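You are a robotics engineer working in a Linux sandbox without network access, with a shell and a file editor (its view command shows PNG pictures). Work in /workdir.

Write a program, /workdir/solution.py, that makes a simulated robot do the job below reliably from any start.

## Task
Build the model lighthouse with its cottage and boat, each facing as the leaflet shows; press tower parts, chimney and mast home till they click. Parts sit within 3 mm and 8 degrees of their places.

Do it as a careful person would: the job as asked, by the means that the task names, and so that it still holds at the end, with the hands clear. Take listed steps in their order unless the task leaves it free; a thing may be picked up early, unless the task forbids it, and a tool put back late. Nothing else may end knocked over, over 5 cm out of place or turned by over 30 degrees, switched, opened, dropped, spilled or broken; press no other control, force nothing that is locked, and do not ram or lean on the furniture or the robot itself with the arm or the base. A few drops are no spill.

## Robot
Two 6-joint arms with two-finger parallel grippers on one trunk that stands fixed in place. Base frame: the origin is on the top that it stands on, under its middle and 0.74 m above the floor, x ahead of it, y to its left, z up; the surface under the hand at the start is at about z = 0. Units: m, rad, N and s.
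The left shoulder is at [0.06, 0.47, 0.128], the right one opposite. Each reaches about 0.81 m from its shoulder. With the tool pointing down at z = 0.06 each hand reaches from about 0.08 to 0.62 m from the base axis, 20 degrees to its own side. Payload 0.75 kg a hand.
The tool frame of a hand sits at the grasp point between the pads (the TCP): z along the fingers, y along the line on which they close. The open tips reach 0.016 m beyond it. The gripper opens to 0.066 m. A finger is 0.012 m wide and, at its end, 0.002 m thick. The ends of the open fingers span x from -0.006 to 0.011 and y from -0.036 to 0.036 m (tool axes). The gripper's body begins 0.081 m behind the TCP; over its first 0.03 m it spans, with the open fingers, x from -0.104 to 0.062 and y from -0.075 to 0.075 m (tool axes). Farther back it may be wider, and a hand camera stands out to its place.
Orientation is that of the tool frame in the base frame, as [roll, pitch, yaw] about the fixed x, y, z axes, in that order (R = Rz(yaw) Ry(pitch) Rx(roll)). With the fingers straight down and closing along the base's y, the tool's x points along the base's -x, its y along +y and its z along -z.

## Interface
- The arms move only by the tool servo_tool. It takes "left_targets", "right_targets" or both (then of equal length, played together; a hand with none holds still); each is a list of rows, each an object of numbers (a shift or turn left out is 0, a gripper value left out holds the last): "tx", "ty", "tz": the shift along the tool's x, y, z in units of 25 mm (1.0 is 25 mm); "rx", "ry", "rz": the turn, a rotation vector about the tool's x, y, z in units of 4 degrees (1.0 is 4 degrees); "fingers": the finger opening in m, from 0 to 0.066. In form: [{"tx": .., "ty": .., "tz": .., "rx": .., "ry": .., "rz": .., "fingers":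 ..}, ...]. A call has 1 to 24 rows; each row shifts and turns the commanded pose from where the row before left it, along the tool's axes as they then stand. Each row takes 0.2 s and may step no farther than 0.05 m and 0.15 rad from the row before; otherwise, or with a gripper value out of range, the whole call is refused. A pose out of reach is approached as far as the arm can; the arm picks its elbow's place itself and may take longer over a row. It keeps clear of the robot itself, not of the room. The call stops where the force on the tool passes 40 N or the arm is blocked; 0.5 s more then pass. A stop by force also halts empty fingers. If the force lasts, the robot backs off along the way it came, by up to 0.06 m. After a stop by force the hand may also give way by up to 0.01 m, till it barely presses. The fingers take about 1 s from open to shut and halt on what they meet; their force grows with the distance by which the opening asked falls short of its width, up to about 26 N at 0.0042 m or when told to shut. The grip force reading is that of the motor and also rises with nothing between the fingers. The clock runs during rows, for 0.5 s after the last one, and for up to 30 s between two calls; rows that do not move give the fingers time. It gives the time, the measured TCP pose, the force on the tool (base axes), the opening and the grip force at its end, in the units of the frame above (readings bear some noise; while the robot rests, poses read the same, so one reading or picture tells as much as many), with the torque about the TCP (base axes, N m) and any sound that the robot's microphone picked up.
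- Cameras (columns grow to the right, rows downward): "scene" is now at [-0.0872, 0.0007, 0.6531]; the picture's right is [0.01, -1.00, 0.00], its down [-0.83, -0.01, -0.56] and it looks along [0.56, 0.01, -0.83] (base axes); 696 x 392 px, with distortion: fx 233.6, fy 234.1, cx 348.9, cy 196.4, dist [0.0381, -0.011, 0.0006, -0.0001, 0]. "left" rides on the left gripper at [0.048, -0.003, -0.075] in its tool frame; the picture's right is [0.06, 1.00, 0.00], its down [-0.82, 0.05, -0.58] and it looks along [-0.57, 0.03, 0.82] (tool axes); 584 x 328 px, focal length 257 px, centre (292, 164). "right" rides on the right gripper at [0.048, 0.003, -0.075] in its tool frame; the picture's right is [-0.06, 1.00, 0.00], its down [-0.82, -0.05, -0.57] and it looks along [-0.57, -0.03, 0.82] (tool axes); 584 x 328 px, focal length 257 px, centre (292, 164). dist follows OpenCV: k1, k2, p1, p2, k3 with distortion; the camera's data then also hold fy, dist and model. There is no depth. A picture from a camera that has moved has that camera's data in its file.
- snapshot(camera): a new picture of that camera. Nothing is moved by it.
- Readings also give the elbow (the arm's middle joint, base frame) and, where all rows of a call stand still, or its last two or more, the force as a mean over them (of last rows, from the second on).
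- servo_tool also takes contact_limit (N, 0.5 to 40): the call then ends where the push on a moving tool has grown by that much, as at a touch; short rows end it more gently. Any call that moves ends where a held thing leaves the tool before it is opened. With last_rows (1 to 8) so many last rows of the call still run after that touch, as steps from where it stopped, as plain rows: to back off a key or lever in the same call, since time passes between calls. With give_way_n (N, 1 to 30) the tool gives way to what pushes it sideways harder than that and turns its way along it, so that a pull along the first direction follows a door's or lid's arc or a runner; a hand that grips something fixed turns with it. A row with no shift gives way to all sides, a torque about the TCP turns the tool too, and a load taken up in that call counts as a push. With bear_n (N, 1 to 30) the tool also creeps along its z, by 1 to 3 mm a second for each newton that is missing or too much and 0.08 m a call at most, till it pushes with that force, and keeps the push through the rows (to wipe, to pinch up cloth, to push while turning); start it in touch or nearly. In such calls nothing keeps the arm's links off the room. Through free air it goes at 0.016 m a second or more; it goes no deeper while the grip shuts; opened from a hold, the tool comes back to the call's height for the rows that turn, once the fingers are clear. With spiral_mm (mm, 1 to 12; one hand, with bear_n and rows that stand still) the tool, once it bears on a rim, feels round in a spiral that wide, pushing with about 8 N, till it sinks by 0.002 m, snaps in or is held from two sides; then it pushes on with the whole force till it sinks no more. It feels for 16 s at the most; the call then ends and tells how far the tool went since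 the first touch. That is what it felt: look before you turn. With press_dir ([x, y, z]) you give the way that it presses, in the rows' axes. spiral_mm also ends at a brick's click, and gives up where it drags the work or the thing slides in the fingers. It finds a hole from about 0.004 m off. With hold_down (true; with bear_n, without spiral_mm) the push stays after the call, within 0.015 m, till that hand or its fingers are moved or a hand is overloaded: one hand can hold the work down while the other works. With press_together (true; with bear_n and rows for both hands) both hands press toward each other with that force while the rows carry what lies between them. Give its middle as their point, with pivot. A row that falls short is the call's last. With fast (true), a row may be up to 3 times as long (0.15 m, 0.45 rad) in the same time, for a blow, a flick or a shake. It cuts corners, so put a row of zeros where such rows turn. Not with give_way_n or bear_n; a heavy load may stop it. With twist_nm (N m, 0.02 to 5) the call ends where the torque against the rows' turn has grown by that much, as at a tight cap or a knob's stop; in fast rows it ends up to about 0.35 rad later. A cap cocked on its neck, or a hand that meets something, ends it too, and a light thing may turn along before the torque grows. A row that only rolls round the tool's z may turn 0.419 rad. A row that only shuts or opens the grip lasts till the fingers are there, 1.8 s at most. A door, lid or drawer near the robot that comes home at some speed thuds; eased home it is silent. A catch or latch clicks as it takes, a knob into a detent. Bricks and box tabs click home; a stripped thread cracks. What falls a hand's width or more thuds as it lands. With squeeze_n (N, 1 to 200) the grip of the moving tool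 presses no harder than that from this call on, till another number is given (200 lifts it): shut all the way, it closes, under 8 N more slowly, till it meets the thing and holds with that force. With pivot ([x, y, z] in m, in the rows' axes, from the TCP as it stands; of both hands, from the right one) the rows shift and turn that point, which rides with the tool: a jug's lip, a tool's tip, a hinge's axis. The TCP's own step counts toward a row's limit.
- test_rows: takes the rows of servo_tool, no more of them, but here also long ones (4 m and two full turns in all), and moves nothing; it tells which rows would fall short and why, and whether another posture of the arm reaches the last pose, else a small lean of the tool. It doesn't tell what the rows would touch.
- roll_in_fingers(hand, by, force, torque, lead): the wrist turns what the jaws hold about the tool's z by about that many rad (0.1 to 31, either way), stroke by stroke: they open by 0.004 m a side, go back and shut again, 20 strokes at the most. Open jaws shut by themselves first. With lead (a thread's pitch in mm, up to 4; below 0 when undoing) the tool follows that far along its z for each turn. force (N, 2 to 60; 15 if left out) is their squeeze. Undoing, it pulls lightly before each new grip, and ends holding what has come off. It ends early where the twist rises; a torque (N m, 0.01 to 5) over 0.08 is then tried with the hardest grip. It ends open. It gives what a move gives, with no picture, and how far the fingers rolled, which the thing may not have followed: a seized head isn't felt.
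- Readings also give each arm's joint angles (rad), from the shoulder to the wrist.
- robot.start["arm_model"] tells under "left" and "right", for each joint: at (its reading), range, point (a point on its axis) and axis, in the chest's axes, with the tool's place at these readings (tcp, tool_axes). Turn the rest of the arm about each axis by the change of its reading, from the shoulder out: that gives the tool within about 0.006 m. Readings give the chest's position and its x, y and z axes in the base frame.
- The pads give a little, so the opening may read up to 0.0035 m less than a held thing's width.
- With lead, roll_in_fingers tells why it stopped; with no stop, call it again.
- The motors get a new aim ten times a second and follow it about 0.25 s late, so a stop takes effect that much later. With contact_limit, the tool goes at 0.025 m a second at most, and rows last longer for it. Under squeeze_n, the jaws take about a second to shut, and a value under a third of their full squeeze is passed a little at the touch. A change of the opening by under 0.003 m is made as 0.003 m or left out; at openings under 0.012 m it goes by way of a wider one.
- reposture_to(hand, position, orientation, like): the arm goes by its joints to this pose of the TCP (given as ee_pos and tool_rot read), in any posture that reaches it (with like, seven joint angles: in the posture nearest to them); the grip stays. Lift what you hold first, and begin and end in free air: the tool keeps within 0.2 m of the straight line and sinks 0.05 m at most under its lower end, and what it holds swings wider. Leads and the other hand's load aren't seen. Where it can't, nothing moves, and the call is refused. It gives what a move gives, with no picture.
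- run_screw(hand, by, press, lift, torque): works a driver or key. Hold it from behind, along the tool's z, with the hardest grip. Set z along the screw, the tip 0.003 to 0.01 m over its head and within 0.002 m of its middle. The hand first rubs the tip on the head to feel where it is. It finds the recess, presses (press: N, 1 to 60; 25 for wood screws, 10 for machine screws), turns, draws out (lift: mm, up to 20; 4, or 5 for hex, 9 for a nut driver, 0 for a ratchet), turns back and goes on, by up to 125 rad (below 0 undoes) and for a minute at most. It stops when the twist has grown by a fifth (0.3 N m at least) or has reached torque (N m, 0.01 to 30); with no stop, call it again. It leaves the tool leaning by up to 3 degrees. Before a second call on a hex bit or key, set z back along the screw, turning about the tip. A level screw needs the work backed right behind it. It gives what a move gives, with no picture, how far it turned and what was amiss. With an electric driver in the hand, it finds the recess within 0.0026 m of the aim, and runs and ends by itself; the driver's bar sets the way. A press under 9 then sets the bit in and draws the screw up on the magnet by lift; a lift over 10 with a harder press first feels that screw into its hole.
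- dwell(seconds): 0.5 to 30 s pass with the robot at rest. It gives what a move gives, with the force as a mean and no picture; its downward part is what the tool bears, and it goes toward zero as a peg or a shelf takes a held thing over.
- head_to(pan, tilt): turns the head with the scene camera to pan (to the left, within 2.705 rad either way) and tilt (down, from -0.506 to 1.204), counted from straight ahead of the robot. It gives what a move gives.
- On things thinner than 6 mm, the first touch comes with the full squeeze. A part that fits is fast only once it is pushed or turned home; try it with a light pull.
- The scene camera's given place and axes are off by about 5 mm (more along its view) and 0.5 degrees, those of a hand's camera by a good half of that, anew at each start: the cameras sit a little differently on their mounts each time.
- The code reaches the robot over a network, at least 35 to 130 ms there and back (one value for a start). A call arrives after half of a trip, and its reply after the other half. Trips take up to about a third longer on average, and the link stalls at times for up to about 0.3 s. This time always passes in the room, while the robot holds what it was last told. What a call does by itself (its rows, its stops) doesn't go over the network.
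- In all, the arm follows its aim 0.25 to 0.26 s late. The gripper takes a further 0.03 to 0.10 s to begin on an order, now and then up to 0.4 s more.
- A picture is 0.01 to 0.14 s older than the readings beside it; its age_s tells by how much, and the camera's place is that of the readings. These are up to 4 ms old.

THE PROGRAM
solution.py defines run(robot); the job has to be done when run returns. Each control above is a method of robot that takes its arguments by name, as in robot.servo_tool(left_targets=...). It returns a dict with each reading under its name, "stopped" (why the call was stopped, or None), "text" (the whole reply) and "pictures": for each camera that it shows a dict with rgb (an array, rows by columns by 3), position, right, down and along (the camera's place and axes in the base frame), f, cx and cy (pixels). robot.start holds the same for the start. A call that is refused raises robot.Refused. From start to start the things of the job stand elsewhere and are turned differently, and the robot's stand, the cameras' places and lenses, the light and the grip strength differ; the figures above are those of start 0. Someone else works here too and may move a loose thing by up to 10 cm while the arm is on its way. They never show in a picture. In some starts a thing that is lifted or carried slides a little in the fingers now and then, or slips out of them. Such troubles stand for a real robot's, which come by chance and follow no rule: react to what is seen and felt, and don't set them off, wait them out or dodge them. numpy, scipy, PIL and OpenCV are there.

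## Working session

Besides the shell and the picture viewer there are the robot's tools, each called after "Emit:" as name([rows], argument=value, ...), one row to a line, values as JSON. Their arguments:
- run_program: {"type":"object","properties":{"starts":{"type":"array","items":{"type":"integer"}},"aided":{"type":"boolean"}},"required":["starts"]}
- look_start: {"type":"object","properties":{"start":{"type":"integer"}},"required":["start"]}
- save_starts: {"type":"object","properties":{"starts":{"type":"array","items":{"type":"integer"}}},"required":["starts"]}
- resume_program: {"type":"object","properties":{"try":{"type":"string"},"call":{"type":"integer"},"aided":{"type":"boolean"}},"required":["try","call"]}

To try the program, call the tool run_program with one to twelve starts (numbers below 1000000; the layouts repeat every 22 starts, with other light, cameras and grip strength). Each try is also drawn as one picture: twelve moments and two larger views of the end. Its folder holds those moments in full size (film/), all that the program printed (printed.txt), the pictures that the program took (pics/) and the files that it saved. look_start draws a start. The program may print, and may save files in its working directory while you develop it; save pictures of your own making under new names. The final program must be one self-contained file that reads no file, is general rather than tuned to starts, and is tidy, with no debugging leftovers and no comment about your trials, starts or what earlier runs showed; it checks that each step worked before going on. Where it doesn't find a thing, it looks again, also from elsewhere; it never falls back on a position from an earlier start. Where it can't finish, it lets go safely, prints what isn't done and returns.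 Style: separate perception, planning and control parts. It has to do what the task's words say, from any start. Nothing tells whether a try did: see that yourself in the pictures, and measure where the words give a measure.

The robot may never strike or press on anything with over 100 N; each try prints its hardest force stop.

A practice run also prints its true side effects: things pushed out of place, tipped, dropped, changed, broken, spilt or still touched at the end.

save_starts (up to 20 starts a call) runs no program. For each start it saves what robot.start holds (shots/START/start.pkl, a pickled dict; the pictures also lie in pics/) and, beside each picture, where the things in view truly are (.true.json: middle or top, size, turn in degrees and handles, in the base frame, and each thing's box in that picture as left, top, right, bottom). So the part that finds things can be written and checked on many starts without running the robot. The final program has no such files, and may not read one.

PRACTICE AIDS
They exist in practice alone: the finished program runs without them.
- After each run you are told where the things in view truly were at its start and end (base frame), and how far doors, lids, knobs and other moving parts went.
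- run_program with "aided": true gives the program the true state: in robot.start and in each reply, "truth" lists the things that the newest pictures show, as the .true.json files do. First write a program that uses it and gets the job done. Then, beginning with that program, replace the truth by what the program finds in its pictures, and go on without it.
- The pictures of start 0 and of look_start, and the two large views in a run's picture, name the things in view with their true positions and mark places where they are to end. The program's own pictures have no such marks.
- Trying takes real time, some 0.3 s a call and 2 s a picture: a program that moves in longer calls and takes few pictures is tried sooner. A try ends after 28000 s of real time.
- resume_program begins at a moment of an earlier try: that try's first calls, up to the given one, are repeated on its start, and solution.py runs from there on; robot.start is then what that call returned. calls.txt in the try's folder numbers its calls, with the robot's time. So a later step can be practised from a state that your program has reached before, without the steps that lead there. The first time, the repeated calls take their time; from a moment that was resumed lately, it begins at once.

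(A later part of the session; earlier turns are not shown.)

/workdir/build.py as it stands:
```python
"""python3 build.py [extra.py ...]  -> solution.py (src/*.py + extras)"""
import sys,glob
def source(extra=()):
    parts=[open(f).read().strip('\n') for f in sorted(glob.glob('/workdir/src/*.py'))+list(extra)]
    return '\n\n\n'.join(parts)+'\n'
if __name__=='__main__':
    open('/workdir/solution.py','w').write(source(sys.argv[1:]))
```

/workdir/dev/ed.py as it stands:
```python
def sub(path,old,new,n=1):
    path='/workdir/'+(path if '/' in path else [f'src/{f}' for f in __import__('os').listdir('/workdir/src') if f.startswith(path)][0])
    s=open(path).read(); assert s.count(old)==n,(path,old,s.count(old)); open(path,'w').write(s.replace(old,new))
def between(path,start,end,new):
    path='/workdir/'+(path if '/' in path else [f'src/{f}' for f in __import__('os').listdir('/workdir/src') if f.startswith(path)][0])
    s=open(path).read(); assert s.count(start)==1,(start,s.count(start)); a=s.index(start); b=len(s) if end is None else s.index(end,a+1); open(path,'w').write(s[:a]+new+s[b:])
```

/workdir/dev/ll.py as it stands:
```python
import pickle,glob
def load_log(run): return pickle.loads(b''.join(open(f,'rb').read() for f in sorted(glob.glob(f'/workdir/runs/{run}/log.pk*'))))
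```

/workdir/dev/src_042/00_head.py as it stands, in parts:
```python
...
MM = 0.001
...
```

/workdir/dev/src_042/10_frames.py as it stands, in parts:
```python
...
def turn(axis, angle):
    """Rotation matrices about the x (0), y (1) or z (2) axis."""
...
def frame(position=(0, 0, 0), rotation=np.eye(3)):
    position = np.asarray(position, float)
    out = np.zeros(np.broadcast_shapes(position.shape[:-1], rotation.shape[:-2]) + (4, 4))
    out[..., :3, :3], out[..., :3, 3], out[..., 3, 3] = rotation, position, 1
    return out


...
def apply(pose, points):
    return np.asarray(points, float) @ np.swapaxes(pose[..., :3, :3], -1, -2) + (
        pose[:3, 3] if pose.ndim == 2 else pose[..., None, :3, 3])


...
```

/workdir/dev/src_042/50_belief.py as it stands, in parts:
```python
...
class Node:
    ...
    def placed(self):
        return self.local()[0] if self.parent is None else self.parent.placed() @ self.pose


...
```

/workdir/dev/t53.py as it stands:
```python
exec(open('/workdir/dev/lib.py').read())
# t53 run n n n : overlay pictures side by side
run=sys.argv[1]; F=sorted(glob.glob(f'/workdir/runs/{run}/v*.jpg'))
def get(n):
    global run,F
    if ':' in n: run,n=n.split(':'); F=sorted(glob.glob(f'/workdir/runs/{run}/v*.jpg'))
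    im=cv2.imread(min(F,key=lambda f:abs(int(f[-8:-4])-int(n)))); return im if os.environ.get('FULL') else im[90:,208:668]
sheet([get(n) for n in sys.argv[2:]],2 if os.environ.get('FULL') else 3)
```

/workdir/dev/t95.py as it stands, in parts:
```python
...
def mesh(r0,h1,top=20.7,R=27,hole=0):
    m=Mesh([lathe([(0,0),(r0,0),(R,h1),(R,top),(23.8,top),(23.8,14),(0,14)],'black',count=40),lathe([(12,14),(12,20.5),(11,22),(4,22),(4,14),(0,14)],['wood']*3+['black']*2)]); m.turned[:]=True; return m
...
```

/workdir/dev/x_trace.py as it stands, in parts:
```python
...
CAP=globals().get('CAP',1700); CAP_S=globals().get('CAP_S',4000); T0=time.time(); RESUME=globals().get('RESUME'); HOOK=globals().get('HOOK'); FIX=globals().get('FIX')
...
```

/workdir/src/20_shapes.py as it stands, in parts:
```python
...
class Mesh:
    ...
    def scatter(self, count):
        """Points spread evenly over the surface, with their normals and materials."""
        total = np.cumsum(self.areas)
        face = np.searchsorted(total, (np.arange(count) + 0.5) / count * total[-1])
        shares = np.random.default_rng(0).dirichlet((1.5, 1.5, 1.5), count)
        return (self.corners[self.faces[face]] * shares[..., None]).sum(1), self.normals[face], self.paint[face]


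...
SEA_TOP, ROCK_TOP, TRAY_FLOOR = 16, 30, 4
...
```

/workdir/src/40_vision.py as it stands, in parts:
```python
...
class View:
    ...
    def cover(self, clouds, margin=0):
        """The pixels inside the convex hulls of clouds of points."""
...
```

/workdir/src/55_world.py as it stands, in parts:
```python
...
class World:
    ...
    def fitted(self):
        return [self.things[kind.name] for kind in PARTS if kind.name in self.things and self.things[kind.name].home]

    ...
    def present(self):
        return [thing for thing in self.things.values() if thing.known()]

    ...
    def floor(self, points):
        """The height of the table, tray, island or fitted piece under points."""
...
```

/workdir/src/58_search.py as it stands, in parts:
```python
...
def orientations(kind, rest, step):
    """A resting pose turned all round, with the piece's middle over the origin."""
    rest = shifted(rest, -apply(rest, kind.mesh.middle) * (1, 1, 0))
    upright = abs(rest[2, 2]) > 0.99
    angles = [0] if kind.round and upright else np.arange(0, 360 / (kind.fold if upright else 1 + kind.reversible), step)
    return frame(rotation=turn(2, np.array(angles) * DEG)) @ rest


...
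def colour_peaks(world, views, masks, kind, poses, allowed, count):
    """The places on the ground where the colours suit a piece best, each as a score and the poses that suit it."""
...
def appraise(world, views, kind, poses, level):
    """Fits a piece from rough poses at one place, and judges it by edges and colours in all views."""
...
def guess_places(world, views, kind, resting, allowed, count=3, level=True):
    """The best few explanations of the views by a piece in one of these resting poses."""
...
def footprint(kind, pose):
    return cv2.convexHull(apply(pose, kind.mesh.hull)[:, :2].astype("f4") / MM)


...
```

View /workdir/pics/a.png

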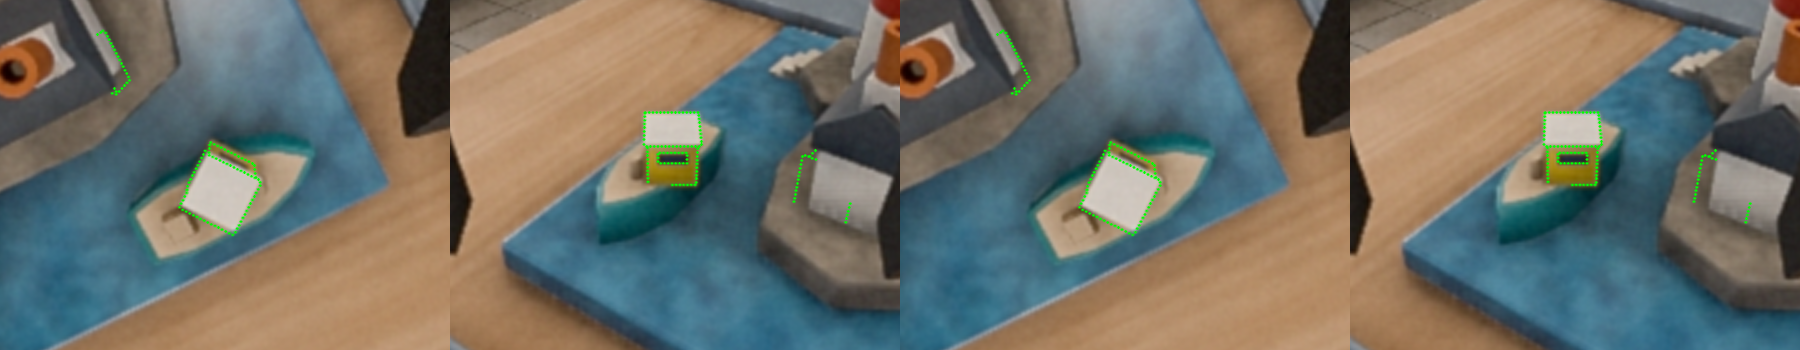

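```bash
cd /workdir && cat > /tmp/e5.py <<'E'
from ed import *
between('58','def guess_places(','def footprint(','''def guess_places(world, views, kind, resting, allowed, count=3, level=True):
    """The best few explanations of the views by a piece in one of these resting poses. A lost one may lie on the model."""
    def guesses_on(grounds, allowed, most):
        known = [apply(thing.placed(), thing.kind.mesh.hull) for thing in world.present() if thing.kind.name not in grounds]
        masks = [view.usable & ~view.cover(known) for view in views]
        peaks = [peak for rest in resting for peak in colour_peaks(world, views, masks, kind, orientations(kind, rest, 20), allowed, count)]
        return [appraise(world, views, kind, poses, level) for _, poses in sorted(peaks, key=lambda peak: -peak[0])[:most]]

    if kind.on and kind.name in world.things:
        guesses = guesses_on(["tray", "island"], lambda places: allowed(places) & ~built_over(world, places), 14)
        guesses += guesses_on(["tray", "island", *(thing.name for thing in world.fitted())],
                              lambda places: allowed(places) & built_over(world, places), 5)
        guesses = [guess for guess in guesses if built_over(world, apply(guess.pose, kind.mesh.scatter(60)[0])).mean() < 0.2]
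    else:
        guesses = guesses_on(["tray"], allowed, 14)
    if kind.large:    # a fit across a large thing can agree with two or three of its sides
        variants = [frame((x, y, 0), turn(2, angle)) for x in (0, -0.025, 0.025) for y in (0, -0.025, 0.025) for angle in (0, np.pi / 2)]
        guesses = [appraise(world, views, kind, [guess.pose @ variant], level) for guess in guesses for variant in variants]
    return sorted(guesses, key=lambda guess: -guess.score)


def built_over(world, points):
    """Whether points lie in or under fitted pieces."""
    return world.floor(points) > np.maximum(points[:, 2] + 4 * MM, (ROCK_TOP + 1) * MM)


''')
E
PYTHONPATH=dev python3 /tmp/e5.py; cd dev; export OMP_NUM_THREADS=1 OPENBLAS_NUM_THREADS=1; python3 t65.py 042_start81 1233 9
cat > x9.py <<'E'
RESUME=('042_start81',1233); CAP=1700; CAP_S=1800
exec(open('/workdir/dev/x_trace.py').read())
E
cd ..; python3 build.py dev/x9.py; sed -n '1230,1236p' runs/042_start81/calls.txt | cut -c1-100; ls runs/042_start68/ck* | sed -n '5,9p'; ls runs/042_start75/ck* | tail -4
```

```text
== 1233 search ['wheelhouse']
  look 1238 l islan 0.93 boat 0.59 ft 0.87 roof 0.85 chimn 0.68 foot 0.91
== 1238 examine wheelhouse [0.611 0.01  0.044]
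TROUBLE 1241 the left arm is held back
  examined False
SystemError: diverged at 1241

1230 1522.8 s snapshot
1231 1527.1 s servo_tool
1232 1528.4 s servo_tool
1233 1529.4 s servo_tool
1234 1531.1 s servo_tool
1235 1536.6 s servo_tool
1236 1540.3 s servo_tool
runs/042_start68/ck0278.pkl
runs/042_start68/ck0328.pkl
runs/042_start68/ck0372.pkl
runs/042_start68/ck0401.pkl
runs/042_start68/ck0415.pkl
runs/042_start75/ck1300.pkl
runs/042_start75/ck1356.pkl
runs/042_start75/ck1417.pkl
runs/042_start75/ck1459.pkl
```

Emit:
resume_program(try="042_start81", call=1233)

```text
start 81: the program ran to its end; ended at 2261 s after 468 calls; force stops 0; side effects: lh boat is still touched; picture: runs/043_start81/film.png
truly, at the start (base frame, m): model island middle [0.57, -0.06, 0.02], turned 90.0 degrees; model beacon middle [0.685, -0.344, 0.02], turned 87.0 degrees; model cottage middle [0.462, 0.169, 0.022], turned -70.0 degrees; cottage roof middle [0.471, 0.312, 0.023], turned -34.0 degrees; model fishing boat middle [0.574, 0.209, 0.018], turned -177.0 degrees; wheelhouse middle [0.492, 0.232, 0.014], turned -112.0 degrees; tower foot middle [0.495, -0.261, 0.028], turned 72.0 degrees; wide red tower ring middle [0.581, -0.421, 0.026], turned 87.0 degrees; wide white tower ring middle [0.685, -0.267, 0.026], turned 87.0 degrees; narrow red tower ring middle [0.581, -0.336, 0.026], turned 87.0 degrees; narrow white tower ring middle [0.681, -0.422, 0.026], turned 87.0 degrees; tower gallery middle [0.481, -0.416, 0.015], turned 87.0 degrees; lantern glass middle [0.486, -0.336, 0.023], turned 87.0 degrees; lantern dome middle [0.59, -0.257, 0.024], turned 87.0 degrees; model chimney middle [0.562, 0.079, 0.007], turned -42.0 degrees; model mast middle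 [0.69, 0.16, 0.036], turned 90.0 degrees
truly, at the end (base frame, m): model island middle [0.57, -0.061, 0.02], turned 90.0 degrees; model cottage middle [0.536, -0.034, 0.047], turned 90.0 degrees; cottage roof middle [0.536, -0.034, 0.077], turned 90.0 degrees; model fishing boat middle [0.693, 0.291, 0.029], turned 106.0 degrees; wheelhouse middle [0.374, -0.1, 0.01], turned 30.0 degrees; tower foot middle [0.552, -0.126, 0.054], turned 90.0 degrees; wide red tower ring middle [0.552, -0.126, 0.09], turned 117.0 degrees; wide white tower ring middle [0.552, -0.126, 0.124], turned 100.0 degrees; narrow red tower ring middle [0.552, -0.126, 0.158], turned 117.0 degrees; narrow white tower ring middle [0.552, -0.126, 0.192], turned 118.0 degrees; tower gallery middle [0.552, -0.126, 0.215], turned 177.0 degrees; lantern glass middle [0.552, -0.126, 0.238], turned 176.0 degrees; lantern dome middle [0.552, -0.126, 0.27], turned 132.0 degrees; model chimney middle [0.536, -0.017, 0.095], turned 108.0 degrees; model mast middle [0.69, 0.16, 0.036], turned 90.0 degrees; second lighthouse tray middle [0.59, 0.23, 0.007], turned 90.0 degrees
Trying again: the fingers no longer hold the wheelhouse properly
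Trying again: the fingers no longer hold the wheelhouse properly
Trying again: the boat isn't where it was
()
  File "solution.py", line 2140, in shoot
    return self.world.take(self.world.hear(self.robot.snapshot(camera=self.side))["pictures"][self.side], self.side)
                                           ~~~~~~~~~~~~~~~~~~~^^^^^^^^^^^^^^^^^^
  File "<string>", line 15, in call
SystemError: dev cap

calls 1701 real 822
```

```bash
cd /workdir && grep "^==\|TROUBLE\|!!\|examined\|sits" runs/043_start81/log.txt | cut -c1-135 | head -70
```

```text
== 1233 search ['wheelhouse']
== 1238 examine wheelhouse [0.611 0.01  0.044]
  examined True 
== 1242 pick wheelhouse left pinch w27 lean 56 at [0.61  0.019 0.055] q [ 0.54  1.18  0.47  0.81  0.99 -1.19]
== 1272 set_down wheelhouse left pinch w27 lean 56 at [0.685 0.308 0.025] q [ 0.09  0.88  1.17  1.1   0.82 -1.67]
== 1293 examine wheelhouse [0.693 0.295 0.031]
  examined True 
== 1300 pick wheelhouse left exact w26 lean 45 at [0.689 0.294 0.048] q [ 0.4   0.75  1.23 -0.72  0.53  0.97]
== 1328 set_down wheelhouse left exact w26 lean 45 at [ 0.444 -0.103  0.025] q [ 0.92  0.97  0.89  0.5   0.67 -0.82]
== 1352 examine wheelhouse [ 0.446 -0.112  0.011]
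  examined True 
== 1358 pick wheelhouse right exact w20 lean 20 at [ 0.446 -0.115  0.022] q [ 0.8   0.53  1.56 -0.23  0.8   0.78]
== 1382 set_down wheelhouse right exact w20 lean 20 at [ 0.414 -0.071  0.022] q [ 0.87  0.53  1.56 -0.13  0.75  0.45]
== 1407 examine wheelhouse [ 0.416 -0.07   0.01 ]
  examined True 
== 1411 pick wheelhouse left exact w26 lean 47 at [ 0.418 -0.063  0.027] q [ 0.82  0.94  0.95  0.8   0.99 -1.45]
TROUBLE 1441 the fingers no longer hold the wheelhouse properly
== 1441 back off
== 1444 set_down wheelhouse left exact w26 lean 50 at [ 0.382 -0.088  0.026] q [ 0.88  0.92  1.03  0.88  0.92 -1.31]
== 1466 examine wheelhouse [ 0.379 -0.097  0.011]
  examined True 
== 1472 pick wheelhouse right exact w20 lean 15 at [ 0.376 -0.098  0.022] q [ 0.78  0.45  1.67  0.27  0.83 -0.79]
== 1497 set_down wheelhouse right exact w20 lean 15 at [ 0.415 -0.07   0.022] q [ 0.86  0.57  1.46 -0.06  0.88  0.39]
== 1521 examine wheelhouse [ 0.416 -0.071  0.011]
  examined True 
== 1525 pick wheelhouse left exact w26 lean 47 at [ 0.417 -0.064  0.027] q [ 0.82  0.94  0.96  0.8   0.98 -1.44]
== 1557 fit wheelhouse left exact w26 lean 47 at [ 0.616 -0.007  0.061] q [ 0.73  1.08  0.55  0.01  0.71 -0.11]
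TROUBLE 1559 the fingers no longer hold the wheelhouse properly
== 1559 back off
== 1562 set_down wheelhouse left exact w26 lean 62 at [0.556 0.181 0.034] q [ 0.26  1.    0.96  1.    1.46 -1.93]
== 1585 examine wheelhouse [0.55  0.169 0.013]
  examined True 
== 1589 pick wheelhouse left exact w26 lean 47 at [0.547 0.165 0.031] q [ 0.85  0.78  1.27 -1.03  1.08  1.79]
== 1616 fit wheelhouse left exact w26 lean 47 at [ 0.616 -0.007  0.06 ] q [ 0.73  1.08  0.58  0.02  0.69 -0.12]
TROUBLE 1619 the boat isn't where it was
== 1619 back off
== 1622 set_down wheelhouse left exact w26 lean 47 at [ 0.382 -0.088  0.025] q [ 0.9   0.92  1.    0.79  0.92 -1.4 ]
== 1646 inspect boat
  examined False [-0.0 -0.0 7.0 | 0.0 -0.0 -0.0]
== 1653 search ['boat']
== 1661 examine boat [ 0.763 -0.476  0.036]
  examined False 
== 1675 examine boat [0.703 0.3   0.018]
  examined True 
== 1680 pick boat left exact w5 lean 50 at [0.692 0.314 0.04 ] q [ 0.14  0.79  1.24  0.91  0.62 -1.35]
```

```bash
cd /workdir/dev; export OMP_NUM_THREADS=1 OPENBLAS_NUM_THREADS=1; python3 t53.py 043_start81 1260 1275 1300 1557 1566 1616; awk '$1>=1432 && $1<=1443 || $1>=1550 && $1<=1561' ../runs/043_start81/log.txt | grep "^    " | awk '{print $1,$2,$3,$4,$5,$(NF-1),$NF}' | paste - - - | cut -c1-140
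```

```text
1432 creep e[-2.5 0.5 -3.2] op 42.8	1433 creep e[-2.1 0.2 -2.9] op 42.8	1434 creep e[-0.4 -1.1 -1.9] op 42.8
1435 creep e[1.1 -0.1 -1.9] op 42.8	1436 grip e[1.2 0.2 -2.2] op 27.0	1437 creep e[1.1 1.1 -6.6] op 27.0
1438 creep e[-0.2 2.4 -7.3] op 27.0	1439 creep e[0.7 0.6 -0.7] op 19.1	1440 creep e[0.1 -0.1 -1.5] op 19.1
1442 cmd e[0.3 0.8 -0.8] op 19.1	1443 grip e[0.4 0.8 -0.8] op 19.1	1550 creep e[-0.7 0.1 -1.0] op 42.8
1551 grip e[-0.2 -0.5 0.3] op 27.0	1552 creep e[-0.2 -0.8 -2.3] op 27.0	1553 creep e[-0.3 -0.9 1.9] op 27.0
1554 creep e[-0.0 -1.4 0.6] op 27.0	1555 creep e[-1.5 0.4 -3.1] op 27.0	1559 travel e[-0.2 0.8 -11.1] tilt 0.8
1560 cmd e[-0.2 0.1 -0.5] tilt 0.9	1561 grip e[-0.2 0.1 -0.5] tilt 0.9	
```

View /workdir/pics/a.png

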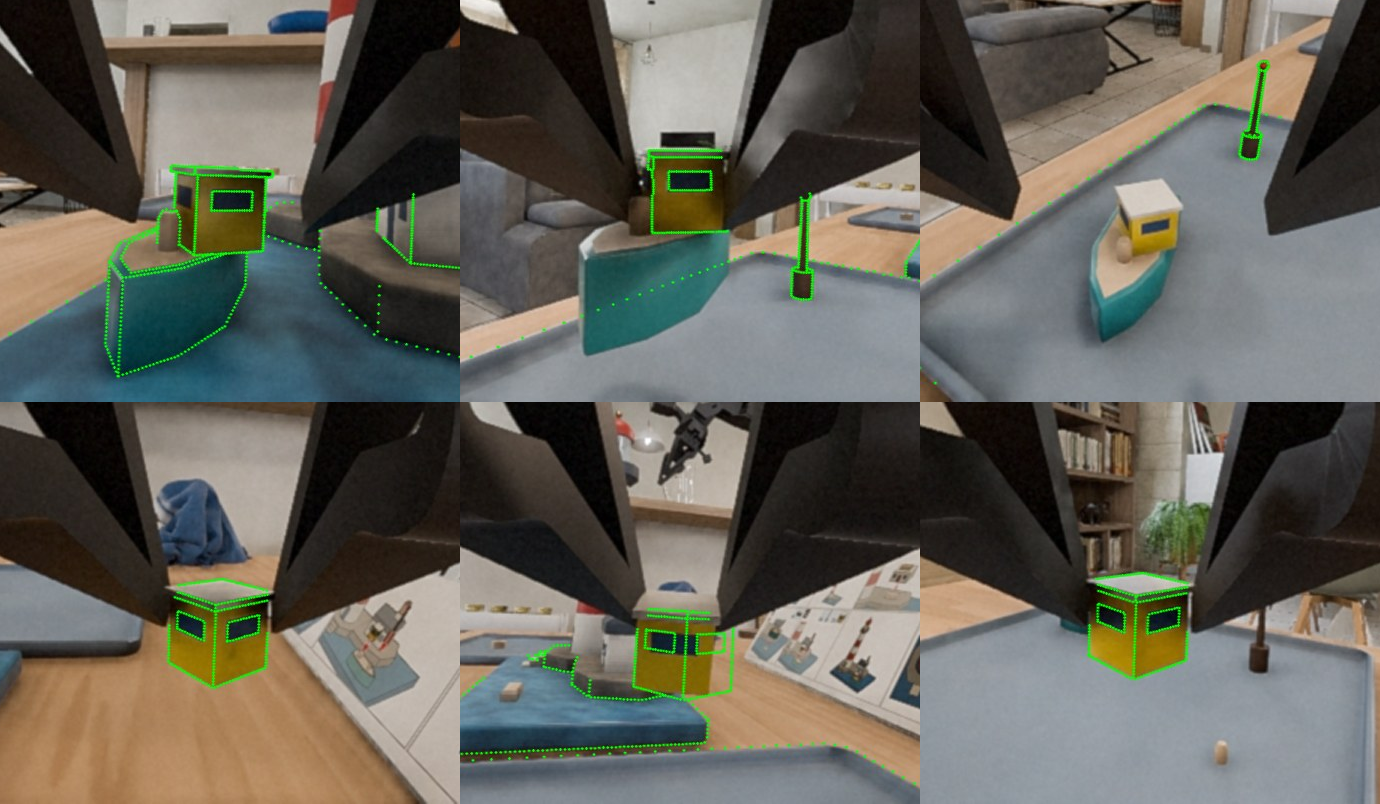

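```bash
cd /workdir; ls; wc -l src/*; ls runs | tail -20
```

```text
build.py
cases
dev
held
pics
runs
shots
solution.py
src
start0
tab.py
up.py
    31 src/00_head.py
    70 src/10_frames.py
   329 src/20_shapes.py
    67 src/30_kin.py
   328 src/40_vision.py
   159 src/50_belief.py
   257 src/55_world.py
   248 src/58_search.py
   174 src/60_room.py
   325 src/64_holds.py
   168 src/70_arm.py
   256 src/80_scout.py
   327 src/85_hands.py
   158 src/90_job.py
  2897 total
039_start64
040_start0
040_start13
040_start4
040_start9
041_start66
041_start67
042_start68
042_start69
042_start70
042_start71
042_start74
042_start75
042_start79
042_start80
042_start81
042_start84
042_start86
042_start87
043_start81
```

```bash
cd /workdir; cat src/00_head.py src/20_shapes.py
```

```text
"""Builds the model lighthouse, its cottage and its boat on the island.

Geometry    frames, the shapes of the kit and the kinematics of the arms
Perception  finds things in pictures and keeps a joint estimate of things, arms and cameras
Planning    chooses grasps, regrasps, viewpoints and collision-free paths
Control     moves the soft arms accurately, picks, fits, presses and checks each part

Lengths are in metres and angles in radians, except in the shapes, which are drawn in millimetres.
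"""
from collections import Counter
from contextlib import suppress
from dataclasses import dataclass, field
from functools import lru_cache

import cv2
import numpy as np
from scipy.sparse.csgraph import dijkstra
from scipy.spatial import ConvexHull
from scipy.spatial.transform import Rotation

MM = 0.001
DEG = np.pi / 180
UP = np.array([0.0, 0.0, 1.0])


class Trouble(Exception):
    """A step did not work."""


class GiveUp(Exception):
    """The job can't be finished."""
# ======================================================================================
# Geometry: shapes (millimetres)
# ======================================================================================

PALETTE = {    # logarithms of red / green, blue / green and brightness: their means, then their deviations
    "none": (0, 0, 4.4, 0.7, 0.6, 0.9),
    "table": (0.30, -0.37, 4.58, 0.04, 0.06, 0.25), "tray": (-0.03, 0.03, 4.57, 0.035, 0.03, 0.22),
    "white": (0.08, -0.10, 4.93, 0.05, 0.06, 0.3), "wood": (0.15, -0.19, 5.0, 0.05, 0.07, 0.3),
    "red": (1.4, -0.5, 3.6, 0.5, 0.3, 0.55), "black": (0, 0.02, 3.6, 0.07, 0.07, 0.33),
    "glass": (0, -0.02, 5.05, 0.04, 0.05, 0.17), "yellow": (0.26, -1.2, 4.4, 0.07, 0.45, 0.45),
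    "brass": (0.31, -1.0, 4.2, 0.1, 0.35, 0.4), "slate": (0.02, -0.01, 4.05, 0.06, 0.05, 0.3),
    "teal": (-0.8, 0, 3.8, 0.4, 0.06, 0.35), "brown": (0.36, -0.3, 3.6, 0.12, 0.15, 0.35),
    "clay": (0.68, -0.75, 4.25, 0.12, 0.28, 0.38), "navy": (-0.2, 0.22, 3.7, 0.18, 0.14, 0.38),
    "sea": (-0.49, 0.18, 4.5, 0.14, 0.05, 0.25), "rock": (0.12, -0.17, 4.68, 0.035, 0.04, 0.2),
    "stone": (0.08, -0.09, 4.98, 0.04, 0.04, 0.2), "card": (0.07, -0.11, 4.75, 0.05, 0.07, 0.4)}
MATERIALS = tuple(PALETTE)
PANE = MATERIALS.index("navy")


def loft(rings, materials):
    """A surface through rings of equally many points, as corners, triangles and their materials."""
    count = len(rings[0])
    if isinstance(materials, str):
        materials = [materials] * (len(rings) - 1)
    a = (np.arange(len(materials))[:, None] * count + np.arange(count)).ravel()
    b = a - a % count + (a + 1) % count
    paint = np.repeat([MATERIALS.index(name) for name in materials], count)
    return np.vstack(rings), np.r_[np.c_[a, b, b + count], np.c_[a, b + count, a + count]], np.r_[paint, paint]


def level(outline, z):
    return np.c_[np.asarray(outline, float), np.full(len(outline), z)]


def lathe(profile, materials, at=(0, 0), count=36):
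    angles = np.arange(count) * 2 * np.pi / count
    return loft([level(np.c_[np.cos(angles), np.sin(angles)] * radius + at, z) for radius, z in profile], materials)


def hub(ring):
    return np.tile(np.mean(ring, 0), (len(ring), 1))


def closed(rings, material):
    return loft([hub(rings[0]), *rings, hub(rings[-1])], material)


def rectangle(width, depth, at=(0, 0)):
    return np.array([(-width, -depth), (width, -depth), (width, depth), (-width, depth)]) / 2 + at


def rounded(width, depth, radius):
    angles = (np.arange(4)[:, None] + np.linspace(0, 1, 5)) * np.pi / 2
    corners = np.array([(1, 1), (-1, 1), (-1, -1), (1, -1)])[:, None] * (width / 2 - radius, depth / 2 - radius)
    return (np.stack([np.cos(angles), np.sin(angles)], -1) * radius + corners).reshape(-1, 2)


def inset(outline, by):
    along = unit(np.roll(outline, -1, 0) - outline)
    inward = np.c_[-along[:, 1], along[:, 0]]
    mitre = inward + np.roll(inward, 1, 0)
    return outline + by * mitre / (mitre * inward).sum(1, keepdims=True)


def prism(outline, low, high, material, chamfer=0.0, drop=None):
    outline, drop = np.asarray(outline, float), chamfer if drop is None else drop
    return closed([level(outline, low), level(outline, high - drop), level(inset(outline, chamfer), high)], material)


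def round_peg(radius, low, high, at=(0, 0), count=32):
    return lathe([(0, low), (radius, low), (radius, high - 2), (radius - 1, high), (0, high)], "wood", at, count)


def square_peg(width, depth, low, high, at=(0, 0)):
    return prism(rectangle(width, depth, at), low, high, "wood", 1.3, 1.9)


def pane(left, right, low, high, y, quarter=0, y_high=None):
    """A painted door or window on the wall that faces -y, turned by so many quarters."""
    y_high = y if y_high is None else y_high
    ring = np.array([(left, y, low), (right, y, low), (right, y_high, high), (left, y_high, high)])
    ring = ring @ turn(2, quarter * np.pi / 2).T
    return loft([ring, hub(ring)], "navy")


class Mesh:
    """Triangles, and the edges among them that can show in a picture."""

    def __init__(self, pieces, soft=False, clear=False):
        self.soft = soft      # its edges are rounded, so only the silhouette is of use
        self.clear = clear    # its far edges show through it
        corners, faces, paints, offset = [], [], [], 0
        for points, triangles, paint in pieces:
            _, first, same = np.unique(np.round(points, 6) + 0.0, axis=0, return_index=True, return_inverse=True)
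            corners.append(points * MM)
            faces.append(first[same.ravel()][triangles] + offset)
            paints.append(paint)
            offset += len(points)
        self.corners, faces = np.vstack(corners), np.vstack(faces)
        a, b, c = self.corners[faces.T]
        normals = np.cross(b - a, c - a)
        real = norm(normals) > 1e-12
        self.faces, self.normals, self.paint = faces[real], unit(normals[real]), np.concatenate(paints)[real]
        self.areas = norm(normals[real]) / 2
        self.pale = MATERIALS[np.bincount(self.paint, self.areas).argmax()] in ("white", "glass")    # it takes on the colours around it
        beside = {}
        for index, face in enumerate(self.faces):
            for pair in zip(face, np.roll(face, 1)):
                beside.setdefault((min(pair), max(pair)), []).append(index)
        sides = np.array([(faces[0], faces[-1]) for faces in beside.values()])
        flatness = (self.normals[sides[:, 0]] * self.normals[sides[:, 1]]).sum(1)
        crease = (flatness < 0.55) | (np.ptp(self.paint[sides], axis=1) > 0) | (sides[:, 0] == sides[:, 1])
        keep = crease | (flatness < 0.9999)
        self.edges, self.sides, self.crease = np.array(list(beside))[keep], sides[keep], crease[keep]
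        self.turned = np.zeros(len(self.edges), bool)    # the edges that look the same however it is turned about its axis
        self.low, self.high = self.corners.min(0), self.corners.max(0)
        self.middle = (self.low + self.high) / 2
        self.radius = norm(self.corners - self.middle).max()
        self.hull = self.corners[ConvexHull(self.corners).vertices]

    def scatter(self, count):
        """Points spread evenly over the surface, with their normals and materials."""
        total = np.cumsum(self.areas)
        face = np.searchsorted(total, (np.arange(count) + 0.5) / count * total[-1])
        shares = np.random.default_rng(0).dirichlet((1.5, 1.5, 1.5), count)
        return (self.corners[self.faces[face]] * shares[..., None]).sum(1), self.normals[face], self.paint[face]


def block(width, depth, low, high, at=(0, 0), radius=0.0, pose=np.eye(4)):
    """A collision solid: its frame, its half sizes and the radius of its upright edges."""
    middle = frame(np.array([*at, (low + high) / 2]) * MM)
    return pose @ middle, np.array([width, depth, high - low]) / 2 * MM, radius * MM


def drum(radius, low, high, at=(0, 0)):
    return block(2 * radius, 2 * radius, low, high, at, radius)


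@dataclass(eq=False)
class Kind:
    """A piece of the kit: how it looks, where it goes and how it can be held."""
    name: str
    mesh: Mesh
    solids: list
    round: bool = False     # it looks the same at every turn about its axis
    on: str = None          # the piece that it goes onto
    seat: tuple = None      # its place in that piece's frame
    depth: float = 0        # how far it slides on
    clicks: bool = False
    grips: tuple = ()       # azimuth of the lean (degrees), width, point of contact, how far behind the fingertips
    fold: int = 1           # in so many turns about its axis it looks and fits the same
    edge_grips: tuple = ()  # less sure ones on upright edges or pegs: azimuth, width, how far down the fingertips go
    facings: int = 1        # in so many turns about its axis only its details tell which way it faces
    rise: float = None      # how high over its seat it comes clear, if that is more than the depth
    reversible: bool = False    # both its ends are alike
    stand: str = None       # what it comes standing in
    top: tuple = None       # the opening and the height at which the fingertips press it home
    slippery: bool = False  # they slip off its top easily
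    wobbly: bool = False    # it can tilt on its peg, but clicks only when upright

    def __post_init__(self):
        self.rise, self.lathed, self.large = self.rise or self.depth, self.round or self.facings > 4, self.mesh.radius > 0.1
        if self.lathed:
            self.mesh.turned = self.mesh.paint[self.mesh.sides[:, 0]] != PANE


ROCK = np.array([(-99.8, 65.6), (-113.7, 39.9), (-111.8, -5.2), (-95.8, -30.2), (-49.1, -33.4), (-22.2, -12.2),
                 (-21.3, -4.3), (29.7, -5.9), (69.6, 6.1), (79.6, 40.1), (61.6, 68.2), (-33.9, 66.5)])
SEA_TOP, ROCK_TOP, TRAY_FLOOR = 16, 30, 4
TOWER_AT, COTTAGE_AT, BOAT_AT = (-66, 18), (26, 34), (62, -43)


def island_kind():
    sea = rectangle(240, 150)
    pieces = [closed([level(inset(sea, 2), 0), level(sea, 2), level(sea, SEA_TOP - 2), level(inset(sea, 2), SEA_TOP)], "sea"),
              loft([level(ROCK, SEA_TOP), level(ROCK, ROCK_TOP - 2), level(inset(ROCK, 1.4), ROCK_TOP),
                    level(ROCK * 0 + (-45, 25), ROCK_TOP)], "rock"),
              square_peg(22, 22, ROCK_TOP, 40, TOWER_AT), square_peg(36, 18, ROCK_TOP, 38, COTTAGE_AT),
              square_peg(26, 11, SEA_TOP, 23, BOAT_AT)]
    pieces += [prism(rectangle(23, 7.3, (-66, -36.3 - 7.3 * step)), SEA_TOP, 26 - 4 * step, "stone") for step in range(3)]
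    return Kind("island", Mesh(pieces), [block(240, 150, 0, SEA_TOP), block(94, 100, 0, ROCK_TOP, (-67, 16), 22),
                                         block(130, 74, 0, ROCK_TOP, (15, 31), 15), block(23, 22, 0, 25, (-66, -43)),
                                         block(22, 22, 0, 40, TOWER_AT), block(36, 18, 0, 38, COTTAGE_AT),
                                         block(26, 11, 0, 23, BOAT_AT)])


def ring_kind(name, material, below, above, peg, on, seat, height=34, door=False):
    pieces = [lathe([(0, 0), (below, 0), (above, height), (0, height)], material, count=40),
              round_peg(peg, height, height + 10)]
    if door:
        pieces.append(pane(-6.2, 6.2, 2, 25, -below - 0.1, y_high=-below + 1.4))
    grips = [(azimuth, below + above, (0, 0, height * 0.55), 13) for azimuth in (range(0, 360, 15) if door else [0])]
    return Kind(name, Mesh(pieces), [drum(below, 0, height / 2), drum((below + above) / 2, 0, height),
                                     drum(peg, 0, height + 10)], not door, on, seat, 10, True, tuple(grips),
                facings=72 if door else 1, top=(0, height + 10))


def tower_kinds():
    gallery = [lathe([(0, 0), (17.1, 0), (27, 9), (27, 20.7), (23.8, 20.7), (23.8, 14), (0, 14)], "black", count=40),
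               lathe([(12, 14), (12, 20.5), (11, 22), (4, 22), (4, 14), (0, 14)], ["wood"] * 3 + ["black"] * 2)]
    beacon = [lathe([(0, 0), (2.7, 0), (3.65, 1.5), (3.65, 7.5), (7.45, 7.5), (7.45, 20.1), (4.9, 24.1), (0, 25.8)], "yellow", count=24)]
    glass = [lathe([(12, 0), (15.6, 0), (15.6, 38), (12, 38), (12, 0)], "glass", count=40)]
    dome = [lathe([(0, 0), (11, 0), (11, 6.4), (18.5, 6.4), (19, 14), (18, 16), (15, 21), (10.5, 26), (2.4, 29.6),
                   (2.4, 35), (3.8, 35.5), (1.8, 40), (0, 40)], ["red"] * 9 + ["brass"] * 3)]
    return [
        ring_kind("foot", "white", 29, 26.6, 13.4, "island", (*TOWER_AT, ROCK_TOP), 38, door=True),
        ring_kind("wide red ring", "red", 26.2, 24, 12.1, "foot", (0, 0, 38)),
        ring_kind("wide white ring", "white", 24.1, 21.8, 10.3, "wide red ring", (0, 0, 34)),
        ring_kind("narrow red ring", "red", 21.1, 18.9, 9.2, "wide white ring", (0, 0, 34)),
        ring_kind("narrow white ring", "white", 19.1, 17.2, 7.4, "narrow red ring", (0, 0, 34)),
        Kind("gallery", Mesh(gallery), [drum(17, 0, 22), drum(22, 4, 21), drum(27, 9, 21)], True, "narrow white ring", (0, 0, 34),
             10, True, ((0, 54, (0, 0, 15), 8),), top=(13, 22)),
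        Kind("beacon", Mesh(beacon), [drum(3, 0, 8), drum(7.5, 8, 26)], True, "gallery", (0, 0, 14.2), 6.2, False,
             ((0, 15, (0, 0, 17.5), 4),), rise=7.8, stand="holder"),
        Kind("glass", Mesh(glass, clear=True), [drum(15.6, 0, 38)], True, "gallery", (0, 0, 14), 8, True, ((0, 31, (0, 0, 25), 12),),
             rise=27, reversible=True, top=(26.5, 38), slippery=True),
        Kind("dome", Mesh(dome), [drum(11, 0, 26), drum(19, 6.4, 18), drum(4, 0, 40)], True, "glass", (0, 0, 31.6), 6.4, True,
             ((0, 38, (0, 0, 11.5), 7),), top=(14, 27.5), slippery=True)]


def cottage_kinds():
    walls = [prism(rectangle(52, 34), 0, 27.5, "white"), square_peg(32, 16, 27.5, 35), pane(-4.4, 4.4, 0.3, 17.7, -17.1),
             pane(12, 20, 10.5, 19.2, -17.1), pane(-20, -12, 10.5, 19.2, -17.1)]
    gables = [np.array([(x, -20, 0), (x, 20, 0), (x, 20, 8.5), (x, 0, 22.7), (x, -20, 8.5)]) for x in (-28, 28)]
    stack = np.array([(10, -7, 17.7), (24, -7, 17.7), (24, 0, 22.7), (24, 7, 17.7), (10, 7, 17.7), (10, 0, 22.7)])
    roof = [closed(gables, "slate"), closed([stack, level(stack[:, :2], 28.6)], "white"), round_peg(3, 28.6, 38, (17, 0), 16)]
    chimney = [lathe([(3.5, 8), (3.5, 0), (6.3, 0), (6.3, 16), (3.5, 16), (3.5, 8)], ["black"] + ["clay"] * 3 + ["black"], count=24)]
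    return [
        Kind("cottage", Mesh(walls), [block(52, 34, 0, 27.5), block(32, 16, 0, 35)], False, "island", (*COTTAGE_AT, ROCK_TOP),
             8, False, tuple((azimuth, 52 if azimuth % 180 else 34, (0, 0, 17), 11) for azimuth in (0, 90, 180, 270)), facings=2),
        Kind("roof", Mesh(roof), [*(block(56, depth, 0, 23.2 - 0.355 * depth) for depth in (40, 30, 20, 10, 2)),
                                  block(14, 14, 0, 28.6, (17, 0)), drum(3, 0, 38, (17, 0))], False, "cottage", (0, 0, 27.5), 7.5, False,
             tuple((azimuth, 56, (0, 0, 11), 7) if azimuth % 180 else (azimuth, 40, (0, 0, 6), 4) for azimuth in (0, 90, 180, 270)),
             facings=2),
        Kind("chimney", Mesh(chimney), [drum(6.3, 0, 16)], True, "roof", (17, 0, 28.6), 9.4, True, ((0, 12.6, (0, 0, 9), 4.5),),
             reversible=True, top=(8, 16), wobbly=True)]


def boat_kinds():
    side = [(-36, 11), (-22.3, 14), (9.8, 14), (26, 8)]
    plan = np.array([(x, -y) for x, y in side] + [(36, 0)] + side[::-1])
    boat = [loft([level(plan * 0, 0), level(plan, 0), level(plan, 17.5), level(plan * (0.915, 0.86) - (0.3, 0), 17.51),
                  level(plan * 0, 17.51)], ["teal"] * 3 + ["wood"]),
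            square_peg(10, 10, 17.5, 24.8, (-19, 0)), round_peg(2.6, 17.5, 27, (13, 0), 16)]
    wheelhouse = [prism(rectangle(18, 18), 0, 18.5, "yellow"), prism(rectangle(20.4, 20.4), 18.5, 20, "white")]
    wheelhouse += [pane(-5.3, 5.3, 10.2, 14.8, -9.1, quarter) for quarter in range(4)]
    mast = [lathe([(0, 0), (6, 0), (6, 16), (2.5, 16), (1.8, 58.4), (3.2, 61), (1.9, 64), (0, 64)],
                  ["brown"] * 4 + ["red"] * 3, count=20)]
    return [
        Kind("boat", Mesh(boat), [block(56, 28, 0, 17.5, (-8, 0), 5), block(30, 14, 0, 17.5, (21, 0), 7),
                                  block(10, 10, 0, 24.8, (-19, 0)), drum(2.6, 0, 27, (13, 0))], False, "island",
             (BOAT_AT[0] + 2, BOAT_AT[1], SEA_TOP), 7, False, ((0, 28, (-5, 0, 10), 7), (180, 28, (-5, 0, 10), 7)), facings=2,
             edge_grips=tuple((azimuth, 5.2, (13, 0, 18.8)) for azimuth in range(0, 360, 15))),
        Kind("wheelhouse", Mesh(wheelhouse), [block(19, 19, 0, 20)], False, "boat", (-19, 0, 17.5), 7.3, False,
             ((0, 20, (0, 0, 12), 6),), fold=4, edge_grips=((45, 26.5, (0, 0, 10)),), top=(0, 20)),
        Kind("mast", Mesh(mast), [drum(6, 0, 16), drum(3, 0, 64)], True, "boat", (13, 0, 17.5), 9.5, True,
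             ((0, 12, (0, 0, 10), 5),), stand="peg", top=(6, 16), wobbly=True)]


def fixture_kinds():
    tray = [loft([level(rounded(*size), z) for *size, z in [(264, 313, 14, 0), (271, 321, 14, 6), (268, 318, 12.5, 13),
                                                           (262, 312, 10, 13), (255, 305, 8, 4), (0, 0, 0, 4)]], "tray")]
    rims = [block(8, 321, 0, 13, (x, 0)) for x in (-131.5, 131.5)] + [block(271, 8, 0, 13, (0, y)) for y in (-156.5, 156.5)]
    slope = frame((0, -0.095, 0), turn(0, -30 * DEG))
    board = prism(rectangle(420, 3), 0, 305, "card")
    leaflet = [prism(rectangle(420, 193), 0, 2, "card"), (apply(slope, board[0] * MM) / MM, *board[1:])]
    leaflet += [closed([np.array([(x + side, -92, 2), (x + side, 84, 2), (x + side, 22, 200)]) for side in (-1.5, 1.5)], "card")
                for x in (-126, 126)]
    return [Kind("tray", Mesh(tray, soft=True), [block(262, 312, 0, TRAY_FLOOR), *rims]),
            Kind("leaflet", Mesh(leaflet), [block(420, 193, 0, 2), block(420, 4, 0, 305, pose=slope), block(256, 110, 0, 150, (0, 30))]),
            Kind("holder", Mesh([lathe([(0, 0), (9.6, 0), (9.6, 11), (0, 11)], "wood", count=24)]), [drum(9.6, 0, 11)], True),
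            Kind("peg", Mesh([round_peg(2.6, 0, 8, count=12)]), [drum(2.6, 0, 8)], True)]


PARTS = tower_kinds() + cottage_kinds() + boat_kinds()    # in the order of the leaflet's steps
KINDS = {kind.name: kind for kind in [island_kind(), *PARTS, *fixture_kinds()]}


def stack(kind):
    """The pieces from the island up to this one."""
    return [] if kind.on is None else stack(KINDS[kind.on]) + [kind]


def lying(kind, down):
    """The pose of a piece on the ground with this direction of its own pointing down."""
    rotation = turn(1, np.arccos(np.clip(-down[2], -1, 1))) @ turn(2, -np.arctan2(down[1], down[0]))
    return frame(-UP * (kind.mesh.hull @ rotation[2]).min(), rotation)


def distinct(kind, downs, angle):
    """Those of the directions that lie at least an angle apart, allowing for the piece's symmetry."""
    kept = []
    for down in downs:
        if kind.lathed:
            down = np.array([np.hypot(*down[:2]), 0, -abs(down[2]) if kind.reversible else down[2]])
        alike = turn(2, np.arange(kind.fold) * 2 * np.pi / kind.fold) @ down
        if not kept or (alike @ np.transpose(kept)).max() < np.cos(angle):
            kept.append(down)
    return kept


@lru_cache
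def rests(kind):
    """The poses in which a piece lies firmly on level ground, upright first."""
    hull = ConvexHull(kind.mesh.hull)
    cones = kind.mesh.hull[hull.simplices] - kind.mesh.middle
    volumes = np.abs(np.linalg.det(cones))
    points = kind.mesh.hull - kind.mesh.middle - volumes @ cones.sum(1) / 4 / volumes.sum()
    rocked = turn(2, np.arange(12) * 30 * DEG) @ turn(1, 16 * DEG) @ -UP
    downs = sorted(hull.equations[:, :3], key=lambda down: (points @ down).max())
    firm = [down for down in downs
            if (points @ (rocked @ lying(kind, down)[:3, :3]).T).max(0).min() > (points @ down).max() - 0.1 * MM]
    return [lying(kind, down) for down in distinct(kind, [-UP] + firm, 25 * DEG)]


@lru_cache
def tumbles(kind):
    """Poses with every side down, as a piece has that leans on something."""
    heights = np.linspace(-1, 1, 400)
    downs = turn(2, np.arange(400) * 2.4)[:, :, 0] * np.sqrt(1 - heights ** 2)[:, None] + np.outer(heights, UP)
    return [shifted(lying(kind, down), UP * lift) for down in distinct(kind, downs, (15 if kind.lathed else 26) * DEG)
            for lift in (0, 7 * MM)]


def finger_hulls(opening):
    """Convex clouds of points in the tool frame that enclose what a hand's camera sees of its fingers."""
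    wedge = [(-2.5, 0, 16), (7.5, 0, 16), (7.5, 1.5, 16), (25, 2, -60), (25, 27, -60), (-14, 2.5, -75), (-14, 90, -75)]
    bar = [(x, y, z) for x, z in ((26, -43), (32, -50), (20, -60)) for y in (6, 30)]
    return [(np.array(cloud) * MM + (0, opening / 2, 0)) * (1, side, 1) for cloud in (wedge, bar) for side in (1, -1)]
```

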